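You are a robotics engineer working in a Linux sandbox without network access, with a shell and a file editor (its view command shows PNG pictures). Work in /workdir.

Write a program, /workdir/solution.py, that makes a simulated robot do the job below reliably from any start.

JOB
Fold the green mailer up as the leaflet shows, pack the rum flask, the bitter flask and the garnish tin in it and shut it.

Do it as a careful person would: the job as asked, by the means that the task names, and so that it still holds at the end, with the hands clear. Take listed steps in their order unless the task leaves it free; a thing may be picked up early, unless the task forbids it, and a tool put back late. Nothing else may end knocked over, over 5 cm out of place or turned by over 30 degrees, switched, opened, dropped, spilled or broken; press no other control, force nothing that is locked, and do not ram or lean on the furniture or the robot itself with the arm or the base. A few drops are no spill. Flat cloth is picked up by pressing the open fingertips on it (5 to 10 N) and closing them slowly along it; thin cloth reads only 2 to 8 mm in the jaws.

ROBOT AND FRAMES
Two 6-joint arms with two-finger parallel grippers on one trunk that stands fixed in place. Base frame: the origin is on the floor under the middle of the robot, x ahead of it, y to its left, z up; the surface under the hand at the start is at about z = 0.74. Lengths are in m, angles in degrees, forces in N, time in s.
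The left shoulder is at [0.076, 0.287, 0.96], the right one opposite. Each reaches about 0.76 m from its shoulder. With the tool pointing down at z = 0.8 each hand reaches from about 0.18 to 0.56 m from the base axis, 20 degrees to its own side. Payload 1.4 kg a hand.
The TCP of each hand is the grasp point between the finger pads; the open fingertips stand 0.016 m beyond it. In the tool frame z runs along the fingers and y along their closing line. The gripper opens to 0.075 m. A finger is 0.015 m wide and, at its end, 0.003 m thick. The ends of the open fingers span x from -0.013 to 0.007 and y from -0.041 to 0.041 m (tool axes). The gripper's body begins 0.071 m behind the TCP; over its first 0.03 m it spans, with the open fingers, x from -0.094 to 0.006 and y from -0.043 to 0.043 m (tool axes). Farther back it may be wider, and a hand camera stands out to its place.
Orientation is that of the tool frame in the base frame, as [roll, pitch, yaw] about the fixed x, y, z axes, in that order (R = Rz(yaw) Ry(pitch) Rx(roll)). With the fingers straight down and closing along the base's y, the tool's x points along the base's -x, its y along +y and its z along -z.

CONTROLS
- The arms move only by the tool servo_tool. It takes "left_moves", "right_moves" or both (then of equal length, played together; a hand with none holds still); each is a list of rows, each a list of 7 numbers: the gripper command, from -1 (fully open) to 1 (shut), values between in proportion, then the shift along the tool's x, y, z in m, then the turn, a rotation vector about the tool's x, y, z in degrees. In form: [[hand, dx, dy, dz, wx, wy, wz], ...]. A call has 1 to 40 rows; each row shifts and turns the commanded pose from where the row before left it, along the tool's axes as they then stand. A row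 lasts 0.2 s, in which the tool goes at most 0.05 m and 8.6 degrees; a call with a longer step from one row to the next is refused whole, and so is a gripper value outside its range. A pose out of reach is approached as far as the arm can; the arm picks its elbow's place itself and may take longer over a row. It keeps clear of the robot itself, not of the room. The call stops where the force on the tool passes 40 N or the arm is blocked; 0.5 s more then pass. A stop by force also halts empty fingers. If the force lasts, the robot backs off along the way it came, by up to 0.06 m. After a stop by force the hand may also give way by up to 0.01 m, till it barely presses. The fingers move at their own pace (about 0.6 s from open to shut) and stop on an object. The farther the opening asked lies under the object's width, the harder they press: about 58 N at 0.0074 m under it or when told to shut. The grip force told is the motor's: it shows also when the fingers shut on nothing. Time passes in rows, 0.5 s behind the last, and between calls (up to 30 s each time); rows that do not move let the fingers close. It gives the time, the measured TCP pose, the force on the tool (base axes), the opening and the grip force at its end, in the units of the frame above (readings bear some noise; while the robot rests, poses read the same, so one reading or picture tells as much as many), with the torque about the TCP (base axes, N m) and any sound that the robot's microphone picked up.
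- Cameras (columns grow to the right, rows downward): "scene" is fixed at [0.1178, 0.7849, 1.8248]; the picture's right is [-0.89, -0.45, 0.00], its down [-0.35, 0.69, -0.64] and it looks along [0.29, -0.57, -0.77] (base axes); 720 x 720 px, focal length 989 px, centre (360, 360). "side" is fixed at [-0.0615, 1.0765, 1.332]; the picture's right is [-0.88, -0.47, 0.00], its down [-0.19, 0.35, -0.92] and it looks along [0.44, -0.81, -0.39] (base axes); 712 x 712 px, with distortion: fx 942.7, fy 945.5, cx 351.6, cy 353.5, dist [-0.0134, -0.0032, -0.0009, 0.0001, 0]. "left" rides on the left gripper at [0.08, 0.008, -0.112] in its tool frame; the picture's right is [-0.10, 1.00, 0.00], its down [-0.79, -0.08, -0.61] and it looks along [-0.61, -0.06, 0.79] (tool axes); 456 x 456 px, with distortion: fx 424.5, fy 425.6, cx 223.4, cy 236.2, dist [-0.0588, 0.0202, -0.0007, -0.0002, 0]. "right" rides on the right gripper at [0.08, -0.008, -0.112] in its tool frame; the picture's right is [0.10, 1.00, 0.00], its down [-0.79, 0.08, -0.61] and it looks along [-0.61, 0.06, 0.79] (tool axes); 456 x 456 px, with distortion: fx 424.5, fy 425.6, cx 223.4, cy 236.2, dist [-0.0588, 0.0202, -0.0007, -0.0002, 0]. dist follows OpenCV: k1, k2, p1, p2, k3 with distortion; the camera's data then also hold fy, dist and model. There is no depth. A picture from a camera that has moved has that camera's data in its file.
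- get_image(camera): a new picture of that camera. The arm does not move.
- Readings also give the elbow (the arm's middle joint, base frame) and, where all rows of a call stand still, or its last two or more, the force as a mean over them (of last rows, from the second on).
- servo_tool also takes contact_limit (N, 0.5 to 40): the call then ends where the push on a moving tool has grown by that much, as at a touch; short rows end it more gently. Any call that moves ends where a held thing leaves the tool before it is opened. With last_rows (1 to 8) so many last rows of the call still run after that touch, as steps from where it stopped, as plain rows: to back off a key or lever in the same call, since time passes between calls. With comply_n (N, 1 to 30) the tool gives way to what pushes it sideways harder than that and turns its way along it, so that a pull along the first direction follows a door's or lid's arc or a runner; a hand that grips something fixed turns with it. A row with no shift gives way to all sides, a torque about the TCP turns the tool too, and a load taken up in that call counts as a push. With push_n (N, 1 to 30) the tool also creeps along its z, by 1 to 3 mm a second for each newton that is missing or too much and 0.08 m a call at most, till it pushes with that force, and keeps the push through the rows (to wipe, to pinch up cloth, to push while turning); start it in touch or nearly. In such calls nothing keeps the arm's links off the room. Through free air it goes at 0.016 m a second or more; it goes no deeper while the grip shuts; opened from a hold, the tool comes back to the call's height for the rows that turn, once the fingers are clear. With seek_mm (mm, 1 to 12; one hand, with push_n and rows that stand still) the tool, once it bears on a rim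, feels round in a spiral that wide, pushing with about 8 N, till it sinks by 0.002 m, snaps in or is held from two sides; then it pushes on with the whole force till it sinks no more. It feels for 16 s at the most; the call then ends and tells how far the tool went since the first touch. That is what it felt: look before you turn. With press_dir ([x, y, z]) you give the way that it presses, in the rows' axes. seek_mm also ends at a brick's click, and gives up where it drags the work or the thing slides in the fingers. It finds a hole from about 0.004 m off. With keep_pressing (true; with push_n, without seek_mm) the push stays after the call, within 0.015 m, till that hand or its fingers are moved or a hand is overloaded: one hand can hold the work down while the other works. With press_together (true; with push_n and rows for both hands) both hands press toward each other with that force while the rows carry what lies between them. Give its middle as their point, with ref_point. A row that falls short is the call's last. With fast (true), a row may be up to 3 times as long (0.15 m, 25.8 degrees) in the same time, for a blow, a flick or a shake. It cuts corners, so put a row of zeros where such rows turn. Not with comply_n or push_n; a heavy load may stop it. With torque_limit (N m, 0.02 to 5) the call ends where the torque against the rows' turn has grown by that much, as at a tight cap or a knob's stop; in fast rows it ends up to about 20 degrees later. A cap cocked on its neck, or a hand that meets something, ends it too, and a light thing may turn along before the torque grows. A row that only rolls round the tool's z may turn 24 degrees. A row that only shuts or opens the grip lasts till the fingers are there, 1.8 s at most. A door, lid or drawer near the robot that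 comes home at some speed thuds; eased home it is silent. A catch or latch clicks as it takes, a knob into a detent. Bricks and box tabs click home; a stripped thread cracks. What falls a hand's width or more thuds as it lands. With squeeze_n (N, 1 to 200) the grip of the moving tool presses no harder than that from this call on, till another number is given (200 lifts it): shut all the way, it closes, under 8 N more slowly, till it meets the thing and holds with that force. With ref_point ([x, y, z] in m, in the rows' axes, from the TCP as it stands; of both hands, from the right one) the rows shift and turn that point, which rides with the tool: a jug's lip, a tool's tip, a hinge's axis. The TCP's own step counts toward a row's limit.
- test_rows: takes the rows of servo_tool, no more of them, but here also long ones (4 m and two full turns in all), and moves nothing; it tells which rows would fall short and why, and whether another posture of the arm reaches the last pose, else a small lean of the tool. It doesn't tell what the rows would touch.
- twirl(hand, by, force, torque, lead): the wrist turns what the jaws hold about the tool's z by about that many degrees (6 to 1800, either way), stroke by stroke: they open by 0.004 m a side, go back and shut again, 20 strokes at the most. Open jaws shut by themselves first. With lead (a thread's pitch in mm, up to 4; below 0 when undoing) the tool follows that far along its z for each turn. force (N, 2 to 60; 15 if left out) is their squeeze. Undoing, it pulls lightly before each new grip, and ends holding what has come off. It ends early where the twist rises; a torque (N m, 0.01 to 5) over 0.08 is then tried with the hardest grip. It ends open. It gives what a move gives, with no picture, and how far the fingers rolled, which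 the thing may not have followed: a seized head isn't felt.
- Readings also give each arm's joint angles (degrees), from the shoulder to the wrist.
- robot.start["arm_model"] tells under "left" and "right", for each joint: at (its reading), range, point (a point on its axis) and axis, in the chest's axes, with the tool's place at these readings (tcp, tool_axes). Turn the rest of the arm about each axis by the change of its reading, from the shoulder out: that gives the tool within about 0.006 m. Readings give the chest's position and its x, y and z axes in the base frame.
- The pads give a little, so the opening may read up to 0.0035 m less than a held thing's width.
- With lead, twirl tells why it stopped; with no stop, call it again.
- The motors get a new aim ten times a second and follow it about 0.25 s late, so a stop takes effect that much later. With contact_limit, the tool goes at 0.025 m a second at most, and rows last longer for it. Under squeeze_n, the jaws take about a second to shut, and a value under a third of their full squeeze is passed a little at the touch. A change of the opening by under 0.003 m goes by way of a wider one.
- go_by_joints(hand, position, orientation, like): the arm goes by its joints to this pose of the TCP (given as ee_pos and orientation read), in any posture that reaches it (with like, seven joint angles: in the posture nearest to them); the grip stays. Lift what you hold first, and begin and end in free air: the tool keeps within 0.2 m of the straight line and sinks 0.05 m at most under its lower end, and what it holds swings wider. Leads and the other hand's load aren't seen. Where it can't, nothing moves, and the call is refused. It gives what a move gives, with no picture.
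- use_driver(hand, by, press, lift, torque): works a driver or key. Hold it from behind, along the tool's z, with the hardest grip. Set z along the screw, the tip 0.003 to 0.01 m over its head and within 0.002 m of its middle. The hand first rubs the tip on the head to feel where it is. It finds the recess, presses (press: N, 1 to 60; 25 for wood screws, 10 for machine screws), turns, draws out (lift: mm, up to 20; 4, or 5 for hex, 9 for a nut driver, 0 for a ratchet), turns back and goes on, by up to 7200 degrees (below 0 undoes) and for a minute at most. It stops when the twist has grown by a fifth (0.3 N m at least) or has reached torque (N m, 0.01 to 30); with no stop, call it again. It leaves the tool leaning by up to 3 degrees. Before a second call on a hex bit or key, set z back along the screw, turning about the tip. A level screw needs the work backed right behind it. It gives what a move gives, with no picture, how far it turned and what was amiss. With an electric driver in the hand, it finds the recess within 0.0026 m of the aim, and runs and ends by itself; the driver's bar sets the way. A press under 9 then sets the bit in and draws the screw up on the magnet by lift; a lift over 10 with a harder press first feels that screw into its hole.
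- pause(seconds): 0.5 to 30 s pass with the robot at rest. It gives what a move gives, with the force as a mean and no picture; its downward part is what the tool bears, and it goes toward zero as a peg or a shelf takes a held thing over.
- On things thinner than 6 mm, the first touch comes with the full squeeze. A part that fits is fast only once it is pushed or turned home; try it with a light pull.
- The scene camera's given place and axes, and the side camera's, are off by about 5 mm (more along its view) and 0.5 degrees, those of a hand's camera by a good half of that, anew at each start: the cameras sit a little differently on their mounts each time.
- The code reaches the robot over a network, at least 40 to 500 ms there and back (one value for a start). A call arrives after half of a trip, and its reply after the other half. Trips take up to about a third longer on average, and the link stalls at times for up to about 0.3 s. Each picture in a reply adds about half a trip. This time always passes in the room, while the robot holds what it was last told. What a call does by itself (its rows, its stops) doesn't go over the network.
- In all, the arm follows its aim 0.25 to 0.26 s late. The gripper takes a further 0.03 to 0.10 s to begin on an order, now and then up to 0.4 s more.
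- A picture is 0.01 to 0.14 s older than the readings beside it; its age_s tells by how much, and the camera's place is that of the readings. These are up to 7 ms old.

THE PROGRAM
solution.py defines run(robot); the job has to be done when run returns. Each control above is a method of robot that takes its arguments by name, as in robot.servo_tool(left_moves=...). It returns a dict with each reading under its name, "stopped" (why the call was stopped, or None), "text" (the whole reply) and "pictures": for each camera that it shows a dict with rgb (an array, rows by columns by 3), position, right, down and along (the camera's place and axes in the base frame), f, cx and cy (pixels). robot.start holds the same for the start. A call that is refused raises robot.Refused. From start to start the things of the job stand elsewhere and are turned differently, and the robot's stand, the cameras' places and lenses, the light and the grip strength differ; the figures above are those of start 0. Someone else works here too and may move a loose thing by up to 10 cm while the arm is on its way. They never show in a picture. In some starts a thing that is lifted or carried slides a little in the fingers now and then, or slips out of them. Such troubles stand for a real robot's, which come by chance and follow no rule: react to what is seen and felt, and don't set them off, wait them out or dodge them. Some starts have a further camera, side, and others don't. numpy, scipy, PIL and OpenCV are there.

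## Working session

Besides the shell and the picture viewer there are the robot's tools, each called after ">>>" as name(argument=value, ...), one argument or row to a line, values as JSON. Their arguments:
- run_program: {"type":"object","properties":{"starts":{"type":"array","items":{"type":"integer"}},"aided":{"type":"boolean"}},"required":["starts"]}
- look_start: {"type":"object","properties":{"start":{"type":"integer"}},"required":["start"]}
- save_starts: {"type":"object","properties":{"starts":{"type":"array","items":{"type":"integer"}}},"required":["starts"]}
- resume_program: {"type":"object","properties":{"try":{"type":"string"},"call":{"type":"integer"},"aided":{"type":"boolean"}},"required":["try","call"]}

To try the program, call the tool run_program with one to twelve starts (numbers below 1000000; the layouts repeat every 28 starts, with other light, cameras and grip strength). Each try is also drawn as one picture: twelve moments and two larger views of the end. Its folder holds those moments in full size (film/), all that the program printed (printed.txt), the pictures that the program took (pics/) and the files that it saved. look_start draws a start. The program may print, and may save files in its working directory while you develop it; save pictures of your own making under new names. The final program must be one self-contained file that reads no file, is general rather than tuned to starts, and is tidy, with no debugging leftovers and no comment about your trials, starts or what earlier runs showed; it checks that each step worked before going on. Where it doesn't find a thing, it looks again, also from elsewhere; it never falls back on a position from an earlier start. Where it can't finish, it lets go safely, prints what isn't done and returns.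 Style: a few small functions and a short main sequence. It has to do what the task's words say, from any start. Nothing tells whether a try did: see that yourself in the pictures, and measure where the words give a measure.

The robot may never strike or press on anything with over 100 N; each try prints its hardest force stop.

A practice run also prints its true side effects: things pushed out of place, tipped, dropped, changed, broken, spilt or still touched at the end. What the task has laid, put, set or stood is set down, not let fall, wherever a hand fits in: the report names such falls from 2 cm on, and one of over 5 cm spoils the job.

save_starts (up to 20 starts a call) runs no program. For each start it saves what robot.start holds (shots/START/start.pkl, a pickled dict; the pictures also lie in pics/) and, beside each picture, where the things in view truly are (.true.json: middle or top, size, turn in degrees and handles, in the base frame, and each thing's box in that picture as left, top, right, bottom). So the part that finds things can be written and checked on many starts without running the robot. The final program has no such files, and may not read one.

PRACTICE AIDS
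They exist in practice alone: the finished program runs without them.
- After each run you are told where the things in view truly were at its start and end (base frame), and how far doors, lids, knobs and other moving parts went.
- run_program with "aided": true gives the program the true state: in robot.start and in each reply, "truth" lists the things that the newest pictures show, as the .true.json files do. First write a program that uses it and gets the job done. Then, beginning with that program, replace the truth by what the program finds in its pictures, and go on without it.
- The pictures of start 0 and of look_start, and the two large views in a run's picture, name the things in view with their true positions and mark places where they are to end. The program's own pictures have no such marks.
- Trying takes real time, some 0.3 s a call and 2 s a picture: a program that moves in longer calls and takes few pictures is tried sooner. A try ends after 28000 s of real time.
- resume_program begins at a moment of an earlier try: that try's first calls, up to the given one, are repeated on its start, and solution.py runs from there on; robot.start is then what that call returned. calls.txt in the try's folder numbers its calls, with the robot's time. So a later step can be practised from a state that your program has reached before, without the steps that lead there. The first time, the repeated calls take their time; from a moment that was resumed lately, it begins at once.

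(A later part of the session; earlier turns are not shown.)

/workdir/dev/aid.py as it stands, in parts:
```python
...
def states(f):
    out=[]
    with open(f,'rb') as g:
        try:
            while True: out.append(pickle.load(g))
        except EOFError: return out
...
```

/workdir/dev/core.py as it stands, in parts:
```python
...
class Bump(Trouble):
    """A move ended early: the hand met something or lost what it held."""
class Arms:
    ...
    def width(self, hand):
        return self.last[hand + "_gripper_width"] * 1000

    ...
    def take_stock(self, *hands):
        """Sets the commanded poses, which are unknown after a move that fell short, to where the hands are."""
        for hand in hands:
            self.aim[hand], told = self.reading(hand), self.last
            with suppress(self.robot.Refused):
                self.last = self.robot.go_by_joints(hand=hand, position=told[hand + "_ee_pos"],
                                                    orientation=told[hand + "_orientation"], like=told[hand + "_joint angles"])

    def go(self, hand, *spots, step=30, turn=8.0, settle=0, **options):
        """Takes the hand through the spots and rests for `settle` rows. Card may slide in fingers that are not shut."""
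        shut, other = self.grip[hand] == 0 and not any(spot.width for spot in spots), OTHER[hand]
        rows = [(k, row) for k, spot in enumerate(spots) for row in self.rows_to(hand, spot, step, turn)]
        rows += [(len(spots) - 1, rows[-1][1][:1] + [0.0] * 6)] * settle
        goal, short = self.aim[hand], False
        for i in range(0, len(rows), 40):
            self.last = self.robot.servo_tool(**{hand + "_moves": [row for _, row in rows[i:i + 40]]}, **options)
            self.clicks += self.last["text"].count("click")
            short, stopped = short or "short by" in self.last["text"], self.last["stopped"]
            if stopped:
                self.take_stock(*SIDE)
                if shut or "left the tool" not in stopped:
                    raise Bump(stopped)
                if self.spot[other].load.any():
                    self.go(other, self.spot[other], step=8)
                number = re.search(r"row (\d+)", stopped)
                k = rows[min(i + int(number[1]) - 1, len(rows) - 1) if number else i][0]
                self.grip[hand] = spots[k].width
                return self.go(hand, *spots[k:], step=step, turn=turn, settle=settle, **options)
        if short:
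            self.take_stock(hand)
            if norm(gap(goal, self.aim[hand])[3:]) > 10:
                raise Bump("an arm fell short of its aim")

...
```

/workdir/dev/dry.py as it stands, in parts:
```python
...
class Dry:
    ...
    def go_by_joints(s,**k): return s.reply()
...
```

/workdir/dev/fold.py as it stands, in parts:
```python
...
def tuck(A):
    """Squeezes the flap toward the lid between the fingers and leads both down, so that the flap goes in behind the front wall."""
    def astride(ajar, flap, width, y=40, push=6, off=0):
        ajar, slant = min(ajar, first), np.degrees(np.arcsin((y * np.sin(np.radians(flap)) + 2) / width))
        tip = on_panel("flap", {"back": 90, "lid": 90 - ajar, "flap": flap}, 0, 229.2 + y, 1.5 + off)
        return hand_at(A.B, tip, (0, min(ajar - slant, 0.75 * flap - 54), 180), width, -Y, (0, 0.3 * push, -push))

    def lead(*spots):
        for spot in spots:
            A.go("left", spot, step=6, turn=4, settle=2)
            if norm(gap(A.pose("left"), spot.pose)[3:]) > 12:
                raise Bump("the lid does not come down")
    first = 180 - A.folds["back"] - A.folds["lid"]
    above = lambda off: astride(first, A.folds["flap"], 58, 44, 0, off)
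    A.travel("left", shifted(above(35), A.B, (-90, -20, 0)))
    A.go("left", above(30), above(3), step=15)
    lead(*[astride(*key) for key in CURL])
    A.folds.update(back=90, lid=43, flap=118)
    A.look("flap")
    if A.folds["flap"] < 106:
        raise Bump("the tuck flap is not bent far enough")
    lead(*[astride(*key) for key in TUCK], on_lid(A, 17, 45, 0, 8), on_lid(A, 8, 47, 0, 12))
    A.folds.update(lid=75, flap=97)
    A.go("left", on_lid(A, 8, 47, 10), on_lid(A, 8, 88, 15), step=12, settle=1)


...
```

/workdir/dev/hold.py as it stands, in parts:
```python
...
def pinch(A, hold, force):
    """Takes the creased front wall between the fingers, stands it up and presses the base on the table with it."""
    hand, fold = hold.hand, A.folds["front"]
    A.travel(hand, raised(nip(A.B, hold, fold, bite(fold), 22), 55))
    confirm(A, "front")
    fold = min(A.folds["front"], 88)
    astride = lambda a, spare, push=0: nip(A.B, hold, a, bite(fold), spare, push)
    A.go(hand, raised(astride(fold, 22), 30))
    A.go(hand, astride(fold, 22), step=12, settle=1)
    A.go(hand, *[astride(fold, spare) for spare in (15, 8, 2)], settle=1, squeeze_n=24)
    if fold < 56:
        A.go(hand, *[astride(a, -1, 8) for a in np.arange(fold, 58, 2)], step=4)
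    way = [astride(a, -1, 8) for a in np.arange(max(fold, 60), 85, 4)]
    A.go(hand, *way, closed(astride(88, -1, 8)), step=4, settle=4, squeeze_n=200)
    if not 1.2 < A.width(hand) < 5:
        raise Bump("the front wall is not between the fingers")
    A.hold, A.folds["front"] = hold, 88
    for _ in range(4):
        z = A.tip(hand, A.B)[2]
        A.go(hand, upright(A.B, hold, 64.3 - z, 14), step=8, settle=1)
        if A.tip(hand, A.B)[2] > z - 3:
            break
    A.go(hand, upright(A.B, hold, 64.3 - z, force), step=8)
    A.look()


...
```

```bash
cd /workdir; sed -i 's/on_lid(A, 17, 45, 0, 8), on_lid(A, 8, 47, 0, 12))/on_lid(A, 17, 45, 0, 8), on_lid(A, 6, 47, 0, 14))/' dev/fold.py; sed -n '/== stage 2/,/== stage 4/p' runs/076_start161/log.txt | cut -c1-150 | grep -v -E "get_clear|ratchet:(34|35|42|43|38)" | head -50; for s in 147 157; do echo == $s; grep -B5 -m1 "passed its limit" runs/076_start$s/log.txt | cut -c1-170; done; echo;  grep -B6 -m1 "not between" runs/076_start157/log.txt | cut -c1-170
```

```text
== stage 2 crease the front wall call 62 t 134
#63 ratchet:31 r[33 -88 60]e[-2 0 0]F[4 -2 2]w75.1 
  look ratchet:32 v3 n541 sh0.98 err[0.9 0.6 -0.2] fr:0>0(1)/0
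#67 ratchet:36 r[33 -86 9]e[-2 1 1]F[1 1 2]w75.1 
#68 ratchet:37 r[34 -87 3]e[-1 1 4]F[4 0 12]w75.0 
#69 ratchet:40 r[35 -87 2]e[0 0 2]F[4 3 20]w74.7 
#70 ratchet:41 r[36 -89 1]e[1 -5 1]F[7 -4 20]w61.1 
#71 ratchet:44 r[35 -78 21]e[0 -4 0]F[1 -7 20]w59.1 fr=42 
#72 ratchet:45 r[35 -85 27]e[0 -10 6]F[3 -4 13]w74.0 fr=16 
#73 ratchet:46 r[35 -89 28]e[0 -1 -2]F[-4 1 0]w75.0 
  look ratchet:48 v3 n494 sh0.96 err[0.4 0.1 -0.2] fr:7>16(1)/16
#77 ratchet:36 r[35 -89 8]e[0 -2 0]F[0 0 2]w75.0 
#78 ratchet:37 r[36 -88 3]e[1 -1 4]F[8 -2 13]w74.8 
#79 ratchet:40 r[37 -87 2]e[2 0 1]F[5 -1 16]w74.8 
#80 ratchet:41 r[37 -86 2]e[2 -1 1]F[5 -3 15]w61.8 
#81 ratchet:44 r[37 -76 21]e[2 -2 -1]F[2 -5 20]w57.4 fr=58 
#82 ratchet:45 r[36 -84 27]e[1 -9 7]F[-1 -1 14]w73.7 fr=26 
#83 ratchet:46 r[35 -88 28]e[0 0 -2]F[2 -1 -1]w75.0 
  look ratchet:48 v3 n496 sh0.97 err[0.3 -1.1 -0.1] fr:23>26(1)/26
#87 ratchet:49 r[35 -88 89]e[0 0 -1]F[0 -1 -2]w75.0 
== stage 3 crease the tuck flap call 88 t 169
#89 bring:166 r[405 -9 184]e[1 0 -1]F[-1 3 0]w75.0 
#90 pinch:98 l[-36 -88 61]e[-1 -1 2]F[0 0 2]w74.9 
  look pinch:99 v3 n587 sh0.97 err[-2.1 -0.2 0.1] fr:26>27(1)/26
#94 pinch:102 l[-35 -86 37]e[0 0 3]F[0 -1 2]w74.9 
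#95 pinch:103 l[-35 -87 7]e[0 -1 2]F[0 0 1]w74.9 
#96 pinch:104 l[-35 -86 6]e[0 0 2]F[1 2 0]w57.1 
#97 pinch:106 l[-34 -82 28]e[1 0 -1]F[0 1 5]w20.1 fr=53 
#98 pinch:108 l[-33 -62 37]e[2 -4 -3]F[0 -1 1]w5.0 fr=83 box[3 -1 0|0 0 0] 
While trying to crease the tuck flap: the front wall is not between the fingers.
#103  l[-289 -414 185]e[-1 0 1]F[-3 1 0]w75.1 box[4 24 0|0 0 -1] 
#104  r[407 -11 185]e[0 0 0]F[0 0 2]w75.0 box[4 24 0|1 0 -1] 
  look  v3 n843 sh0.86 err[-2.8 -0.1 0.1] fr:27>42(1)/42
#108 pinch:98 l[-34 -88 72]e[1 0 1]F[0 -6 0]w54.8 box[3 0 0|0 0 0] 
  look pinch:99 v3 n636 sh0.88 err[-1.9 0.2 0.0] fr:42>43(1)/42
#112 pinch:102 l[-34 -88 49]e[1 0 2]F[-1 -5 1]w54.8 
#113 pinch:103 l[-34 -89 18]e[1 -1 1]F[-1 0 0]w54.8 
#114 pinch:104 l[-34 -88 18]e[1 -1 1]F[-1 1 0]w34.5 
#115 pinch:106 l[-35 -81 28]e[0 1 1]F[0 0 1]w22.4 fr=52 stopped in row 9 (left hand): the held thing left the tool; the commanded pose is now the meas
#118 pinch:106 l[-33 -75 29]e[2 7 1]F[0 0 2]w19.1 fr=41 box[2 18 0|0 0 -1] 
#119 pinch:108 l[-34 -56 45]e[1 2 7]F[2 -4 14]w7.2 fr=70 box[2 18 0|0 0 -1] 
While trying to crease the tuck flap: the front wall is not between the fingers.
#124  l[-281 -438 180]e[0 4 -4]F[1 1 0]w74.8 box[2 33 0|0 0 -1] 
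#125  r[406 -28 185]e[0 0 0]F[0 0 2]w75.0 box[2 34 0|1 0 -1] 
  look  v3 n780 sh0.83 err[-2.9 -1.1 0.1] fr:43>43(1)/42
#129 pinch:98 l[-35 -80 77]e[0 8 5]F[0 -1 2]w53.7 box[3 1 0|0 0 0] 
  look pinch:99 v3 n639 sh0.89 err[-2.2 0.0 0.1] fr:43>42(1)/42
#133 pinch:102 l[-35 -80 53]e[0 8 6]F[1 0 3]w53.7 
#134 pinch:103 l[-35 -80 23]e[0 7 6]F[0 -3 1]w53.7 
#135 pinch:104 l[-36 -80 23]e[-1 7 6]F[0 -1 1]w35.0 box[2 5 0|0 0 0] 
== 147
#109 pinch:98 l[-34 -87 63]e[1 0 1]F[0 -1 1]w71.9 
  look pinch:99 v3 n678 sh0.90 err[0.4 0.7 0.1] fr:31>30(1)/30
#113 pinch:102 l[-34 -87 37]e[1 -1 1]F[0 0 1]w71.8 
#114 pinch:103 l[-35 -87 6]e[0 -1 0]F[1 0 2]w71.8 
#115 pinch:104 l[-35 -87 6]e[0 0 0]F[2 0 1]w52.9 
#116 pinch:106 l[-35 -85 7]e[0 -3 -19]F[0 -1 4]w45.6 fr=37 stopped in row 3 (left hand): the force on the tool passed its limit at 40 N (the readings are from after the s
== 157
#74 ratchet:46 l[34 -91 29]e[-1 -3 -1]F[1 -2 0]w75.2 
  look ratchet:48 v3 n584 sh0.97 err[-0.6 0.6 0.0] fr:7>15(1)/15
#78 ratchet:36 l[34 -89 8]e[-1 -2 -1]F[-1 -1 1]w75.2 
#79 ratchet:37 l[36 -90 5]e[1 -2 6]F[-10 -6 22]w74.9 
#80 ratchet:40 l[35 -90 4]e[0 -2 3]F[-10 2 21]w75.0 
#81 ratchet:41 l[37 -88 7]e[2 -3 6]F[0 0 1]w63.1 box[3 -1 0|0 0 0] stopped in row 5 (left hand): the force on the tool passed its limit at 40 N (the readings are from aft

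  look pinch:99 v3 n667 sh0.98 err[-0.2 0.2 0.0] fr:27>26(1)/26
#114 pinch:102 l[-35 -88 36]e[0 0 2]F[-1 -3 1]w74.6 
#115 pinch:103 l[-35 -88 4]e[0 -1 0]F[0 1 3]w74.6 
#116 pinch:104 l[-36 -86 4]e[-1 0 0]F[1 2 0]w56.7 
#117 pinch:106 l[-35 -81 29]e[0 1 -1]F[0 -1 2]w18.0 fr=57 
#118 pinch:108 l[-34 -62 39]e[1 -3 -2]F[0 -3 2]w5.3 fr=82 
While trying to crease the tuck flap: the front wall is not between the fingers.
```

```bash
cd /workdir; sed -n '/^#115 /,/^#150 /p' runs/076_start161/log.txt | cut -c1-230 | grep -v "^  look"; sed -n '114,121p' runs/076_start161/calls.txt | cut -c1-200; python3 - <<'E'
import sys;sys.path[:0]=['/workdir/dev','/workdir']
from aid import *
S=states('runs/076_start161/state.pkl')
for v in S:
    if v['calls'] in (115,116,118,119): print(v['calls'],[l for l in v['last']['text'].split('\n') if not l.startswith(('right','chest','left_el','left_t'))])
E
```

```text
#115 pinch:106 l[-35 -81 28]e[0 1 1]F[0 0 1]w22.4 fr=52 stopped in row 9 (left hand): the held thing left the tool; the commanded pose is now the measured one
#118 pinch:106 l[-33 -75 29]e[2 7 1]F[0 0 2]w19.1 fr=41 box[2 18 0|0 0 -1] 
#119 pinch:108 l[-34 -56 45]e[1 2 7]F[2 -4 14]w7.2 fr=70 box[2 18 0|0 0 -1] 
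While trying to crease the tuck flap: the front wall is not between the fingers.
#120 get_clear:20 l[-34 -51 49]e[0 5 4]F[0 0 -1]w26.8 fr=42 box[2 34 0|0 0 -1] 
#121 get_clear:21 l[-35 -52 139]e[-1 4 4]F[0 -6 -1]w26.8 box[2 34 0|0 0 -1] 
#122 get_clear:20 r[405 -29 184]e[0 0 0]F[0 0 1]w75.0 box[2 34 0|0 0 -1] 
#123 get_clear:21 r[430 -31 267]e[0 1 -1]F[0 -3 -3]w75.0 box[2 34 0|0 0 -1] 
#124  l[-281 -438 180]e[0 4 -4]F[1 1 0]w74.8 box[2 33 0|0 0 -1] 
#125  r[406 -28 185]e[0 0 0]F[0 0 2]w75.0 box[2 34 0|1 0 -1] 
#129 pinch:98 l[-35 -80 77]e[0 8 5]F[0 -1 2]w53.7 box[3 1 0|0 0 0] 
#133 pinch:102 l[-35 -80 53]e[0 8 6]F[1 0 3]w53.7 
#134 pinch:103 l[-35 -80 23]e[0 7 6]F[0 -3 1]w53.7 
#135 pinch:104 l[-36 -80 23]e[-1 7 6]F[0 -1 1]w35.0 box[2 5 0|0 0 0] 
#136 pinch:106 l[-32 -76 29]e[3 6 2]F[0 2 0]w23.1 fr=49 box[3 8 0|0 0 0] stopped in row 9 (left hand): the held thing left the tool; the commanded pose is now the measured one
#139 pinch:106 l[-34 -79 26]e[1 3 -1]F[2 -3 9]w20.6 box[2 10 0|0 0 0] 
#140 pinch:108 l[-34 -55 37]e[1 3 -1]F[2 -3 8]w5.5 fr=80 box[2 10 0|1 0 0] 
While trying to crease the tuck flap: the front wall is not between the fingers.
#141 get_clear:20 l[-34 -55 37]e[0 0 0]F[1 -3 0]w25.6 fr=47 box[3 30 0|0 0 -1] 
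#142 get_clear:21 l[-35 -55 126]e[-1 1 -1]F[0 0 -1]w25.6 fr=43 box[3 31 0|0 0 -1] 
#143 get_clear:20 r[407 -52 185]e[0 0 0]F[0 1 0]w75.0 box[3 31 0|0 0 -1] 
#144 get_clear:21 r[432 -54 267]e[0 1 -2]F[-1 -3 -3]w75.0 box[3 31 0|0 0 -1] 
#145  l[-271 -485 185]e[-2 -2 1]F[0 0 0]w74.8 box[3 31 0|0 0 -1] 
#146  r[408 -50 185]e[0 0 0]F[0 2 2]w75.0 box[3 32 1|1 0 -1] 
#150 pinch:98 l[-36 -88 72]e[-1 0 0]F[-1 -7 0]w52.8 box[3 0 0|0 0 0] 
114 215.9 s servo_tool
115 218.7 s servo_tool
116 219.8 s go_by_joints
117 220.7 s go_by_joints
118 221.9 s servo_tool
119 225.0 s servo_tool
120 226.5 s servo_tool
121 228.5 s servo_tool
115 ['clock: 218.7', 'left_ee_pos: [0.432, 0.1503, 0.7829]', 'left_orientation: [177.9, 1.0, 64.4]', 'left_wrist_force: [0.0, -0.4, 1.3]', 'left_gripper_width: 0.0224', 'left_finger_force: 1.9', 'left_joint angles: [27.8, 38.4, 0.0, 100.0, 39.5, 89.1, -87.7]', "left joints allow a turn about the tool's z of: [20.0, -210.0]", 'stopped in row 9 (left hand): the held thing left the tool; the commanded pose is now the measured one']
116 ['clock: 219.8', 'left_ee_pos: [0.4411, 0.1472, 0.7894]', 'left_orientation: [175.6, 0.3, 64.2]', 'left_wrist_force: [-2.4, 1.3, -0.1]', 'left_gripper_width: 0.019', 'left_finger_force: 0.0', 'left_joint angles: [28.0, 37.7, 0.0, 99.8, 38.1, 89.9, -87.8]', 'stopped (left hand): the held thing left the tool; the commanded pose is now the measured one']
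118 ['clock: 221.9', 'left_ee_pos: [0.4362, 0.1465, 0.784]', 'left_orientation: [176.5, 1.2, 64.2]', 'left_wrist_force: [-0.2, -0.1, 2.2]', 'left_gripper_width: 0.0191', 'left_finger_force: 1.4', 'left_joint angles: [27.9, 38.2, 0.0, 100.1, 38.3, 88.9, -87.8]', "left joints allow a turn about the tool's z of: [20.0, -210.0]"]
119 ['clock: 225.0', 'left_ee_pos: [0.4548, 0.1396, 0.8004]', 'left_orientation: [177.6, 0.8, 64.2]', 'left_wrist_force: [-4.8, 0.1, 14.0]', 'left_mean force: [-5.64, -0.1, 13.99]', 'left_gripper_width: 0.0072', 'left_finger_force: 20.0', 'left_joint angles: [27.7, 40.8, 0.0, 91.0, 45.7, 89.2, -88.0]', "left joints allow a turn about the tool's z of: [20.0, -210.0]"]
```

```bash
cd /workdir; python3 - <<'E'
p='dev/core.py';s=open(p).read()
old=s[s.index('            with suppress(self.robot.Refused):'):s.index('    def go(self')]
new='''            with suppress(self.robot.Refused):
                for _ in range(3):
                    self.last = self.robot.go_by_joints(hand=hand, position=told[hand + "_ee_pos"],
                                                        orientation=told[hand + "_orientation"], like=told[hand + "_joint angles"])
                    if not self.last["stopped"]:
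                        break

'''
s=s.replace(old,new);open(p,'w').write(s)
p='dev/hold.py';s=open(p).read()
s=s.replace('''    if not 1.2 < A.width(hand) < 5:
        raise Bump("the front''','''    if not 1.2 < A.width(hand) < 7:
        raise Bump("the front''');open(p,'w').write(s)
E
cp /tmp/stub.py solution.py; cat solution.py; timeout 200 python3 dev/dry.py 16 | tail -4; df -h /workdir | tail -1
```

```text
import sys; sys.path[:0]=['/workdir/dev','/workdir']
from aid import *
def run(robot):
    drive(robot)
   fold_wing:267 ease:-2
   fold_wing:268 r/rwing:2
   fold_wing:271 l/lwing:1
   crease_flap:282 ease:-1
/dev/vda        252G  3.1G   79G   4% /
```

>>> run_program(
  starts=[184,188,190,192,193,194,195,168,174,177,187,173],
  aided=true,
)

```text
start 184: the program ran to its end; ended at 1122 s after 585 calls; force stops 1, the hardest at 40 N; side effects: none; picture: runs/079_start184/film.png
truly, at the start (base frame, m): green mailer middle [0.4, 0.126, 0.741], turned -111.0 degrees; rum flask middle [0.437, -0.239, 0.76], turned -28.0 degrees; green mailer inside top [0.404, 0.125, 0.743], turned -111.0 degrees; bitter flask middle [0.519, -0.281, 0.76], turned -32.0 degrees; garnish tin middle [0.6, -0.324, 0.759], turned -25.0 degrees; green mailer front wall middle [0.318, 0.157, 0.741], turned to 0.0 degrees (shut 90.0, open 0.0); green mailer right front ear middle [0.277, 0.044, 0.741], turned to -0.0 degrees (shut 90.0, open 0.0); green mailer right outer wall middle [0.354, 0.004, 0.741], turned to -0.0 degrees (shut 90.0, open 0.0); green mailer right wall top middle [0.342, -0.028, 0.741], turned to 0.0 degrees (shut 90.0, open 0.0); green mailer right inner wall middle [0.33, -0.06, 0.741], turned to 0.0 degrees (shut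 90.0, open 0.0); green mailer back wall middle [0.483, 0.095, 0.741], turned to -0.0 degrees (shut 90.0, open 0.0); green mailer right back ear middle [0.439, -0.016, 0.741], turned to 0.0 degrees (shut 90.0, open 0.0); green mailer left front ear middle [0.361, 0.269, 0.741], turned to -0.0 degrees (shut 90.0, open 0.0); green mailer left outer wall middle [0.446, 0.248, 0.741], turned to -0.0 degrees (shut 90.0, open 0.0); green mailer left wall top middle [0.458, 0.281, 0.741], turned to 0.0 degrees (shut 90.0, open 0.0); green mailer left back ear middle [0.523, 0.208, 0.741], turned to 0.0 degrees (shut 90.0, open 0.0)
truly, at the end (base frame, m): green mailer middle [0.4, 0.166, 0.741], turned -59.0 degrees; rum flask middle [0.372, 0.209, 0.753], turned -57.0 degrees; green mailer inside top [0.403, 0.168, 0.743], turned -59.0 degrees; bitter flask middle [0.401, 0.173, 0.753], turned -60.0 degrees; garnish tin middle [0.436, 0.125, 0.752], turned -58.0 degrees; goods board middle [0.519, -0.281, 0.745], turned -118.0 degrees; green mailer left wall top middle [0.351, 0.248, 0.805], turned to 87.9 degrees (shut 90.0, open 0.0); green mailer left outer wall middle [0.35, 0.251, 0.773], turned to 89.6 degrees (shut 90.0, open 0.0); green mailer left back ear middle [0.378, 0.264, 0.771], turned to 89.5 degrees (shut 90.0, open 0.0); green mailer left inner wall middle [0.353, 0.245, 0.774], turned to 91.4 degrees (shut 90.0, open 0.0); green mailer left front ear middle [0.321, 0.23, 0.774], turned to 89.5 degrees (shut 90.0, open 0.0); green mailer left lid wing middle [0.357, 0.238, 0.781], turned to 98.7 degrees (shut 90.0, open 0.0); green mailer lid middle [0.4, 0.166, 0.804], turned to 88.9 degrees (shut 90.0, open 0.0); green mailer back wall middle [0.448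, 0.195, 0.773], turned to 91.2 degrees (shut 90.0, open 0.0); green mailer right front ear middle [0.418, 0.067, 0.774], turned to 89.5 degrees (shut 90.0, open 0.0); green mailer tuck flap middle [0.353, 0.139, 0.776], turned to 90.2 degrees (shut 90.0, open 0.0)
truly, parts that move: green mailer front wall turns from 90 (shut) to 0 (open) degrees: 0 at the start, 0 to 89.1 on the way, 83.8 at the end; green mailer right front ear turns from 90 (shut) to 0 (open) degrees: -0 at the start, -0 to 157 on the way, 89.5 at the end; green mailer right outer wall turns from 90 (shut) to 0 (open) degrees: -0 at the start, -0 to 90.4 on the way, 89.6 at the end; green mailer right wall top turns from 90 (shut) to 0 (open) degrees: 0 at the start, -0.1 to 99.2 on the way, 86.9 at the end; green mailer right inner wall turns from 90 (shut) to 0 (open) degrees: 0 at the start, -0.1 to 110.1 on the way, 92.4 at the end; green mailer back wall turns from 90 (shut) to 0 (open) degrees: -0 at the start, -0.1 to 120.2 on the way, 91.2 at the end; green mailer right back ear turns from 90 (shut) to 0 (open) degrees: 0 at the start, -43.9 to 166.5 on the way, 89.5 at the end; green mailer left front ear turns from 90 (shut) to 0 (open) degrees: -0 at the start, -0 to 167.8 on the way, 89.5 at the end
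While trying to crease the front wall: stopped in row 7 (left hand): the force on the tool passed its limit at 40 N (the readings are from after the stop); the commanded pose is now the measured one.

start 188: the program ran to its end; ended at 791 s after 415 calls; force stops 0; side effects: none; picture: runs/079_start188/film.png
truly, at the start (base frame, m): green mailer middle [0.459, 0.158, 0.741], turned -22.0 degrees; rum flask middle [0.478, -0.378, 0.76], turned 123.0 degrees; green mailer inside top [0.461, 0.162, 0.743], turned -22.0 degrees; bitter flask middle [0.428, -0.301, 0.76], turned 119.0 degrees; garnish tin middle [0.378, -0.224, 0.759], turned 126.0 degrees; green mailer left front ear middle [0.315, 0.123, 0.741], turned to -0.0 degrees (shut 90.0, open 0.0); green mailer left outer wall middle [0.339, 0.207, 0.741], turned to -0.0 degrees (shut 90.0, open 0.0); green mailer front wall middle [0.426, 0.077, 0.741], turned to 0.0 degrees (shut 90.0, open 0.0); green mailer left wall top middle [0.307, 0.22, 0.741], turned to 0.0 degrees (shut 90.0, open 0.0); goods board middle [0.428, -0.301, 0.745], turned 33.0 degrees; green mailer left inner wall middle [0.275, 0.233, 0.741], turned to 0.0 degrees (shut 90.0, open 0.0); green mailer left back ear middle [0.381, 0.283, 0.741], turned to 0.0 degrees (shut 90.0, open 0.0); green mailer back wall middle [0.493, 0.24, 0.741], turned to -0.0 degrees (shut 90.0, open 0.0); green mailer right front ear middle [0.538, 0.032, 0.741], turned to -0.0 degrees (shut 90.0, open 0.0); green mailer right outer wall middle [0.58, 0.109, 0.741], turned to -0.0 degrees (shut 90.0, open 0.0); green mailer left lid wing middle [0.423, 0.361, 0.741], turned to 0.0 degrees (shut 90.0, open 0.0)
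truly, at the end (base frame, m): green mailer middle [0.38, 0.156, 0.741], turned -60.0 degrees; rum flask middle [0.478, -0.378, 0.76], turned 123.0 degrees; green mailer inside top [0.384, 0.159, 0.743], turned -60.0 degrees; bitter flask middle [0.428, -0.301, 0.76], turned 119.0 degrees; garnish tin middle [0.378, -0.224, 0.759], turned 126.0 degrees; green mailer left lid wing middle [0.379, 0.283, 0.86], turned to -0.3 degrees (shut 90.0, open 0.0); green mailer left wall top middle [0.333, 0.239, 0.805], turned to 87.8 degrees (shut 90.0, open 0.0); green mailer left back ear middle [0.361, 0.255, 0.773], turned to 89.5 degrees (shut 90.0, open 0.0); green mailer left outer wall middle [0.331, 0.242, 0.773], turned to 89.5 degrees (shut 90.0, open 0.0); green mailer left inner wall middle [0.334, 0.236, 0.774], turned to 91.5 degrees (shut 90.0, open 0.0); green mailer left front ear middle [0.305, 0.223, 0.772], turned to 89.5 degrees (shut 90.0, open 0.0); goods board middle [0.428, -0.301, 0.745], turned 33.0 degrees; green mailer tuck flap middle [0.438, 0.19, 0.942], turned to -1.4 degrees (shut 90.0, open 0.0); green mailer lid middle [0.434, 0.188, 0.859], turned to 0.5 degrees (shut 90.0, open 0.0); green mailer back wall middle [0.431, 0.186, 0.773], turned to 87.0 degrees (shut 90.0, open 0.0); green mailer front wall middle [0.331, 0.128, 0.773], turned to 89.6 degrees (shut 90.0, open 0.0)
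truly, parts that move: green mailer left front ear turns from 90 (shut) to 0 (open) degrees: -0 at the start, -0 to 166.9 on the way, 89.5 at the end; green mailer left outer wall turns from 90 (shut) to 0 (open) degrees: -0 at the start, -0.1 to 90.5 on the way, 89.5 at the end; green mailer front wall turns from 90 (shut) to 0 (open) degrees: 0 at the start, 0 to 89.8 on the way, 89.6 at the end; green mailer left wall top turns from 90 (shut) to 0 (open) degrees: 0 at the start, -0.1 to 97.7 on the way, 87.8 at the end; green mailer left inner wall turns from 90 (shut) to 0 (open) degrees: 0 at the start, 0 to 107.8 on the way, 91.5 at the end; green mailer left back ear turns from 90 (shut) to 0 (open) degrees: 0 at the start, -59.8 to 167.7 on the way, 89.5 at the end; green mailer back wall turns from 90 (shut) to 0 (open) degrees: -0 at the start, -0.1 to 156.5 on the way, 87 at the end; green mailer right front ear turns from 90 (shut) to 0 (open) degrees: -0 at the start, -0 to 162.5 on the way, 89.5 at the end
TROUBLE 14 the garnish tin is not in view

start 190: the program ran to its end; ended at 1265 s after 562 calls; force stops 0; side effects: none; picture: runs/079_start190/film.png
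truly, at the start (base frame, m): green mailer middle [0.417, 0.208, 0.741], turned -105.0 degrees; rum flask middle [0.667, -0.186, 0.76], turned 180.0 degrees; green mailer inside top [0.421, 0.207, 0.743], turned -105.0 degrees; bitter flask middle [0.575, -0.186, 0.76], turned 176.0 degrees; garnish tin middle [0.483, -0.186, 0.759], turned -177.0 degrees; green mailer right front ear middle [0.303, 0.114, 0.741], turned to -0.0 degrees (shut 90.0, open 0.0); green mailer right outer wall middle [0.384, 0.082, 0.741], turned to -0.0 degrees (shut 90.0, open 0.0); green mailer front wall middle [0.332, 0.23, 0.741], turned to 0.0 degrees (shut 90.0, open 0.0); green mailer right wall top middle [0.375, 0.048, 0.741], turned to 0.0 degrees (shut 90.0, open 0.0); green mailer right inner wall middle [0.366, 0.015, 0.741], turned to 0.0 degrees (shut 90.0, open 0.0); green mailer right back ear middle [0.47, 0.07, 0.741], turned to 0.0 degrees (shut 90.0, open 0.0); green mailer back wall middle [0.502, 0.185, 0.741], turned to -0.0 degrees (shut 90.0, open 0.0); green mailer left front ear middle [0.364, 0.346, 0.741], turned to -0.0 degrees (shut 90.0, open 0.0); green mailer left outer wall middle [0.45, 0.333, 0.741], turned to -0.0 degrees (shut 90.0, open 0.0); green mailer right lid wing middle [0.558, 0.056, 0.741], turned to 0.0 degrees (shut 90.0, open 0.0); green mailer left wall top middle [0.459, 0.367, 0.741], turned to 0.0 degrees (shut 90.0, open 0.0)
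truly, at the end (base frame, m): green mailer middle [0.383, 0.166, 0.741], turned -60.0 degrees; rum flask middle [0.412, 0.114, 0.753], turned -61.0 degrees; green mailer inside top [0.387, 0.168, 0.743], turned -60.0 degrees; bitter flask middle [0.363, 0.216, 0.753], turned 120.0 degrees; garnish tin middle [0.386, 0.171, 0.752], turned 117.0 degrees; green mailer left wall top middle [0.336, 0.248, 0.804], turned to 91.7 degrees (shut 90.0, open 0.0); green mailer left outer wall middle [0.335, 0.251, 0.773], turned to 89.6 degrees (shut 90.0, open 0.0); green mailer left back ear middle [0.363, 0.264, 0.771], turned to 89.5 degrees (shut 90.0, open 0.0); green mailer left inner wall middle [0.338, 0.245, 0.773], turned to 87.6 degrees (shut 90.0, open 0.0); green mailer left lid wing middle [0.341, 0.239, 0.782], turned to 96.1 degrees (shut 90.0, open 0.0); green mailer left front ear middle [0.307, 0.231, 0.774], turned to 89.5 degrees (shut 90.0, open 0.0); goods board middle [0.575, -0.186, 0.745], turned 90.0 degrees; green mailer lid middle [0.384, 0.166, 0.805], turned to 88.2 degrees (shut 90.0, open 0.0); green mailer back wall middle [0.432, 0.193, 0.773], turned to 91.2 degrees (shut 90.0, open 0.0); green mailer right front ear middle [0.4, 0.066, 0.774], turned to 89.5 degrees (shut 90.0, open 0.0); green mailer tuck flap middle [0.336, 0.139, 0.777], turned to 90.8 degrees (shut 90.0, open 0.0)
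truly, parts that move: green mailer right front ear turns from 90 (shut) to 0 (open) degrees: -0 at the start, -0 to 157.8 on the way, 89.5 at the end; green mailer right outer wall turns from 90 (shut) to 0 (open) degrees: -0 at the start, -0 to 90.4 on the way, 89.6 at the end; green mailer front wall turns from 90 (shut) to 0 (open) degrees: 0 at the start, 0 to 88.8 on the way, 84.4 at the end; green mailer right wall top turns from 90 (shut) to 0 (open) degrees: 0 at the start, -0.1 to 97.4 on the way, 91.8 at the end; green mailer right inner wall turns from 90 (shut) to 0 (open) degrees: 0 at the start, -0.1 to 108.4 on the way, 87.6 at the end; green mailer right back ear turns from 90 (shut) to 0 (open) degrees: 0 at the start, -56.6 to 161.9 on the way, 89.5 at the end; green mailer back wall turns from 90 (shut) to 0 (open) degrees: -0 at the start, -0.1 to 156.4 on the way, 91.2 at the end; green mailer left front ear turns from 90 (shut) to 0 (open) degrees: -0 at the start, -0 to 167.7 on the way, 89.5 at the end

start 192: the program ran to its end; ended at 1091 s after 568 calls; force stops 0; side effects: none; picture: runs/079_start192/film.png
truly, at the start (base frame, m): green mailer middle [0.449, 0.115, 0.741], turned -84.0 degrees; rum flask middle [0.371, -0.41, 0.76], turned 82.0 degrees; green mailer inside top [0.453, 0.115, 0.743], turned -84.0 degrees; bitter flask middle [0.383, -0.318, 0.76], turned 78.0 degrees; garnish tin middle [0.396, -0.227, 0.759], turned 85.0 degrees; goods board middle [0.383, -0.318, 0.745], turned -8.0 degrees; green mailer front wall middle [0.362, 0.105, 0.741], turned to 0.0 degrees (shut 90.0, open 0.0); green mailer right front ear middle [0.375, -0.014, 0.741], turned to -0.0 degrees (shut 90.0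, open 0.0); green mailer right outer wall middle [0.462, -0.015, 0.741], turned to -0.0 degrees (shut 90.0, open 0.0); green mailer left front ear middle [0.35, 0.225, 0.741], turned to -0.0 degrees (shut 90.0, open 0.0); green mailer right wall top middle [0.466, -0.049, 0.741], turned to 0.0 degrees (shut 90.0, open 0.0); green mailer right inner wall middle [0.47, -0.084, 0.741], turned to 0.0 degrees (shut 90.0, open 0.0); green mailer left outer wall middle [0.435, 0.244, 0.741], turned to -0.0 degrees (shut 90.0, open 0.0); green mailer right back ear middle [0.548, 0.004, 0.741], turned to 0.0 degrees (shut 90.0, open 0.0); green mailer back wall middle [0.537, 0.124, 0.741], turned to -0.0 degrees (shut 90.0, open 0.0); green mailer left wall top middle [0.432, 0.278, 0.741], turned to 0.0 degrees (shut 90.0, open 0.0)
truly, at the end (base frame, m): green mailer middle [0.39, 0.164, 0.741], turned -58.0 degrees; rum flask middle [0.358, 0.209, 0.753], turned 123.0 degrees; green mailer inside top [0.394, 0.166, 0.743], turned -58.0 degrees; bitter flask middle [0.385, 0.17, 0.753], turned 120.0 degrees; garnish tin middle [0.415, 0.12, 0.752], turned 119.0 degrees; goods board middle [0.384, -0.318, 0.745], turned -8.0 degrees; green mailer left wall top middle [0.34, 0.245, 0.805], turned to 90.4 degrees (shut 90.0, open 0.0); green mailer left outer wall middle [0.338, 0.248, 0.773], turned to 89.6 degrees (shut 90.0, open 0.0); green mailer left back ear middle [0.366, 0.261, 0.771], turned to 89.5 degrees (shut 90.0, open 0.0); green mailer left inner wall middle [0.342, 0.242, 0.773], turned to 88.9 degrees (shut 90.0, open 0.0); green mailer left lid wing middle [0.346, 0.236, 0.781], turned to 96.7 degrees (shut 90.0, open 0.0); green mailer left front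 ear middle [0.311, 0.227, 0.774], turned to 89.5 degrees (shut 90.0, open 0.0); green mailer lid middle [0.39, 0.164, 0.804], turned to 89.2 degrees (shut 90.0, open 0.0); green mailer right front ear middle [0.411, 0.065, 0.774], turned to 89.5 degrees (shut 90.0, open 0.0); green mailer back wall middle [0.438, 0.194, 0.773], turned to 91.2 degrees (shut 90.0, open 0.0); green mailer right wall top middle [0.44, 0.083, 0.804], turned to 91.5 degrees (shut 90.0, open 0.0)
truly, parts that move: green mailer front wall turns from 90 (shut) to 0 (open) degrees: 0 at the start, 0 to 89.3 on the way, 84.2 at the end; green mailer right front ear turns from 90 (shut) to 0 (open) degrees: -0 at the start, -0 to 158.3 on the way, 89.5 at the end; green mailer right outer wall turns from 90 (shut) to 0 (open) degrees: -0 at the start, -0 to 90.4 on the way, 89.6 at the end; green mailer left front ear turns from 90 (shut) to 0 (open) degrees: -0 at the start, -0 to 163.7 on the way, 89.5 at the end; green mailer right wall top turns from 90 (shut) to 0 (open) degrees: 0 at the start, 0 to 97.6 on the way, 91.5 at the end; green mailer right inner wall turns from 90 (shut) to 0 (open) degrees: 0 at the start, 0 to 109.2 on the way, 87.8 at the end; green mailer left outer wall turns from 90 (shut) to 0 (open) degrees: -0 at the start, -0.1 to 90.4 on the way, 89.6 at the end; green mailer right back ear turns from 90 (shut) to 0 (open) degrees: 0 at the start, -56.8 to 163.8 on the way, 89.5 at the end
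While trying to pack the goods: the rum flask is not in the hand.

start 193: the program ran to its end; ended at 1243 s after 600 calls; force stops 0; side effects: none; picture: runs/079_start193/film.png
truly, at the start (base frame, m): green mailer middle [0.514, 0.134, 0.741], turned 20.0 degrees; rum flask middle [0.551, -0.317, 0.76], turned 60.0 degrees; green mailer inside top [0.513, 0.138, 0.743], turned 20.0 degrees; bitter flask middle [0.597, -0.238, 0.76], turned 56.0 degrees; garnish tin middle [0.644, -0.158, 0.759], turned 63.0 degrees; green mailer left inner wall middle [0.327, 0.066, 0.741], turned to 0.0 degrees (shut 90.0, open 0.0); green mailer left wall top middle [0.359, 0.077, 0.741], turned to 0.0 degrees (shut 90.0, open 0.0); green mailer left outer wall middle [0.392, 0.089, 0.741], turned to -0.0 degrees (shut 90.0, open 0.0); green mailer left back ear middle [0.372, 0.174, 0.741], turned to 0.0 degrees (shut 90.0, open 0.0); green mailer left front ear middle [0.431, 0.012, 0.741], turned to -0.0 degrees (shut 90.0, open 0.0); green mailer left lid wing middle [0.35, 0.26, 0.741], turned to 0.0 degrees (shut 90.0, open 0.0); green mailer back wall middle [0.484, 0.217, 0.741], turned to -0.0 degrees (shut 90.0, open 0.0); green mailer front wall middle [0.544, 0.052, 0.741], turned to 0.0 degrees (shut 90.0, open 0.0); green mailer lid middle [0.454, 0.298, 0.741], turned to -0.0 degrees (shut 90.0, open 0.0); green mailer tuck flap middle [0.425, 0.376, 0.741], turned to -0.0 degrees (shut 90.0, open 0.0)
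truly, at the end (base frame, m): green mailer middle [0.39, 0.163, 0.741], turned -60.0 degrees; rum flask middle [0.362, 0.211, 0.753], turned 122.0 degrees; green mailer inside top [0.393, 0.165, 0.743], turned -60.0 degrees; bitter flask middle [0.386, 0.176, 0.753], turned 122.0 degrees; garnish tin middle [0.41, 0.138, 0.752], turned 122.0 degrees; goods board middle [0.597, -0.238, 0.745], turned -30.0 degrees; green mailer right front ear middle [0.408, 0.063, 0.774], turned to 89.5 degrees (shut 90.0, open 0.0); green mailer right wall top middle [0.438, 0.081, 0.804], turned to 90.5 degrees (shut 90.0, open 0.0); green mailer left wall top middle [0.342, 0.245, 0.805], turned to 90.2 degrees (shut 90.0, open 0.0); green mailer right outer wall middle [0.439, 0.078, 0.773], turned to 89.6 degrees (shut 90.0, open 0.0); green mailer left outer wall middle [0.34, 0.248, 0.773], turned to 89.6 degrees (shut 90.0, open 0.0); green mailer right inner wall middle [0.436, 0.084, 0.773], turned to 88.9 degrees (shut 90.0, open 0.0); green mailer left front ear middle [0.312, 0.227, 0.774], turned to 89.5 degrees (shut 90.0, open 0.0); green mailer right lid wing middle [0.432, 0.091, 0.782], turned to 98.9 degrees (shut 90.0, open 0.0); green mailer left inner wall middle [0.344, 0.242, 0.773], turned to 89.1 degrees (shut 90.0, open 0.0); green mailer left back ear middle [0.369, 0.261, 0.771], turned to 89.5 degrees (shut 90.0, open 0.0)
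truly, parts that move: green mailer left inner wall turns from 90 (shut) to 0 (open) degrees: 0 at the start, 0 to 109.4 on the way, 89.1 at the end; green mailer left wall top turns from 90 (shut) to 0 (open) degrees: 0 at the start, -0.1 to 98 on the way, 90.2 at the end; green mailer left outer wall turns from 90 (shut) to 0 (open) degrees: -0 at the start, -0.1 to 90.4 on the way, 89.6 at the end; green mailer left back ear turns from 90 (shut) to 0 (open) degrees: 0 at the start, -49.6 to 165.7 on the way, 89.5 at the end; green mailer left front ear turns from 90 (shut) to 0 (open) degrees: -0 at the start, -0 to 167.8 on the way, 89.5 at the end; green mailer left lid wing turns from 90 (shut) to 0 (open) degrees: 0 at the start, 0 to 162.1 on the way, 96.1 at the end; green mailer back wall turns from 90 (shut) to 0 (open) degrees: -0 at the start, -0.2 to 120.4 on the way, 91 at the end; green mailer front wall turns from 90 (shut) to 0 (open) degrees: 0 at the start, 0 to 89.6 on the way, 84.1 at the end

start 194: the program ran to its end; ended at 1096 s after 572 calls; force stops 0; side effects: none; picture: runs/079_start194/film.png
truly, at the start (base frame, m): green mailer middle [0.434, 0.072, 0.741], turned -97.0 degrees; rum flask middle [0.603, -0.36, 0.76], turned 101.0 degrees; green mailer inside top [0.437, 0.071, 0.743], turned -97.0 degrees; bitter flask middle [0.585, -0.27, 0.76], turned 97.0 degrees; garnish tin middle [0.567, -0.18, 0.759], turned 104.0 degrees; green mailer front wall middle [0.346, 0.082, 0.741], turned to 0.0 degrees (shut 90.0, open 0.0); green mailer right front ear middle [0.334, -0.038, 0.741], turned to -0.0 degrees (shut 90.0, open 0.0); green mailer right inner wall middle [0.411, -0.126, 0.741], turned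 to 0.0 degrees (shut 90.0, open 0.0); green mailer right wall top middle [0.415, -0.092, 0.741], turned to 0.0 degrees (shut 90.0, open 0.0); green mailer left front ear middle [0.361, 0.201, 0.741], turned to -0.0 degrees (shut 90.0, open 0.0); green mailer right outer wall middle [0.419, -0.058, 0.741], turned to -0.0 degrees (shut 90.0, open 0.0); goods board middle [0.585, -0.27, 0.745], turned 11.0 degrees; green mailer left outer wall middle [0.448, 0.201, 0.741], turned to -0.0 degrees (shut 90.0, open 0.0); green mailer right back ear middle [0.506, -0.057, 0.741], turned to 0.0 degrees (shut 90.0, open 0.0); green mailer back wall middle [0.521, 0.062, 0.741], turned to -0.0 degrees (shut 90.0, open 0.0); green mailer left wall top middle [0.452, 0.235, 0.741], turned to 0.0 degrees (shut 90.0, open 0.0)
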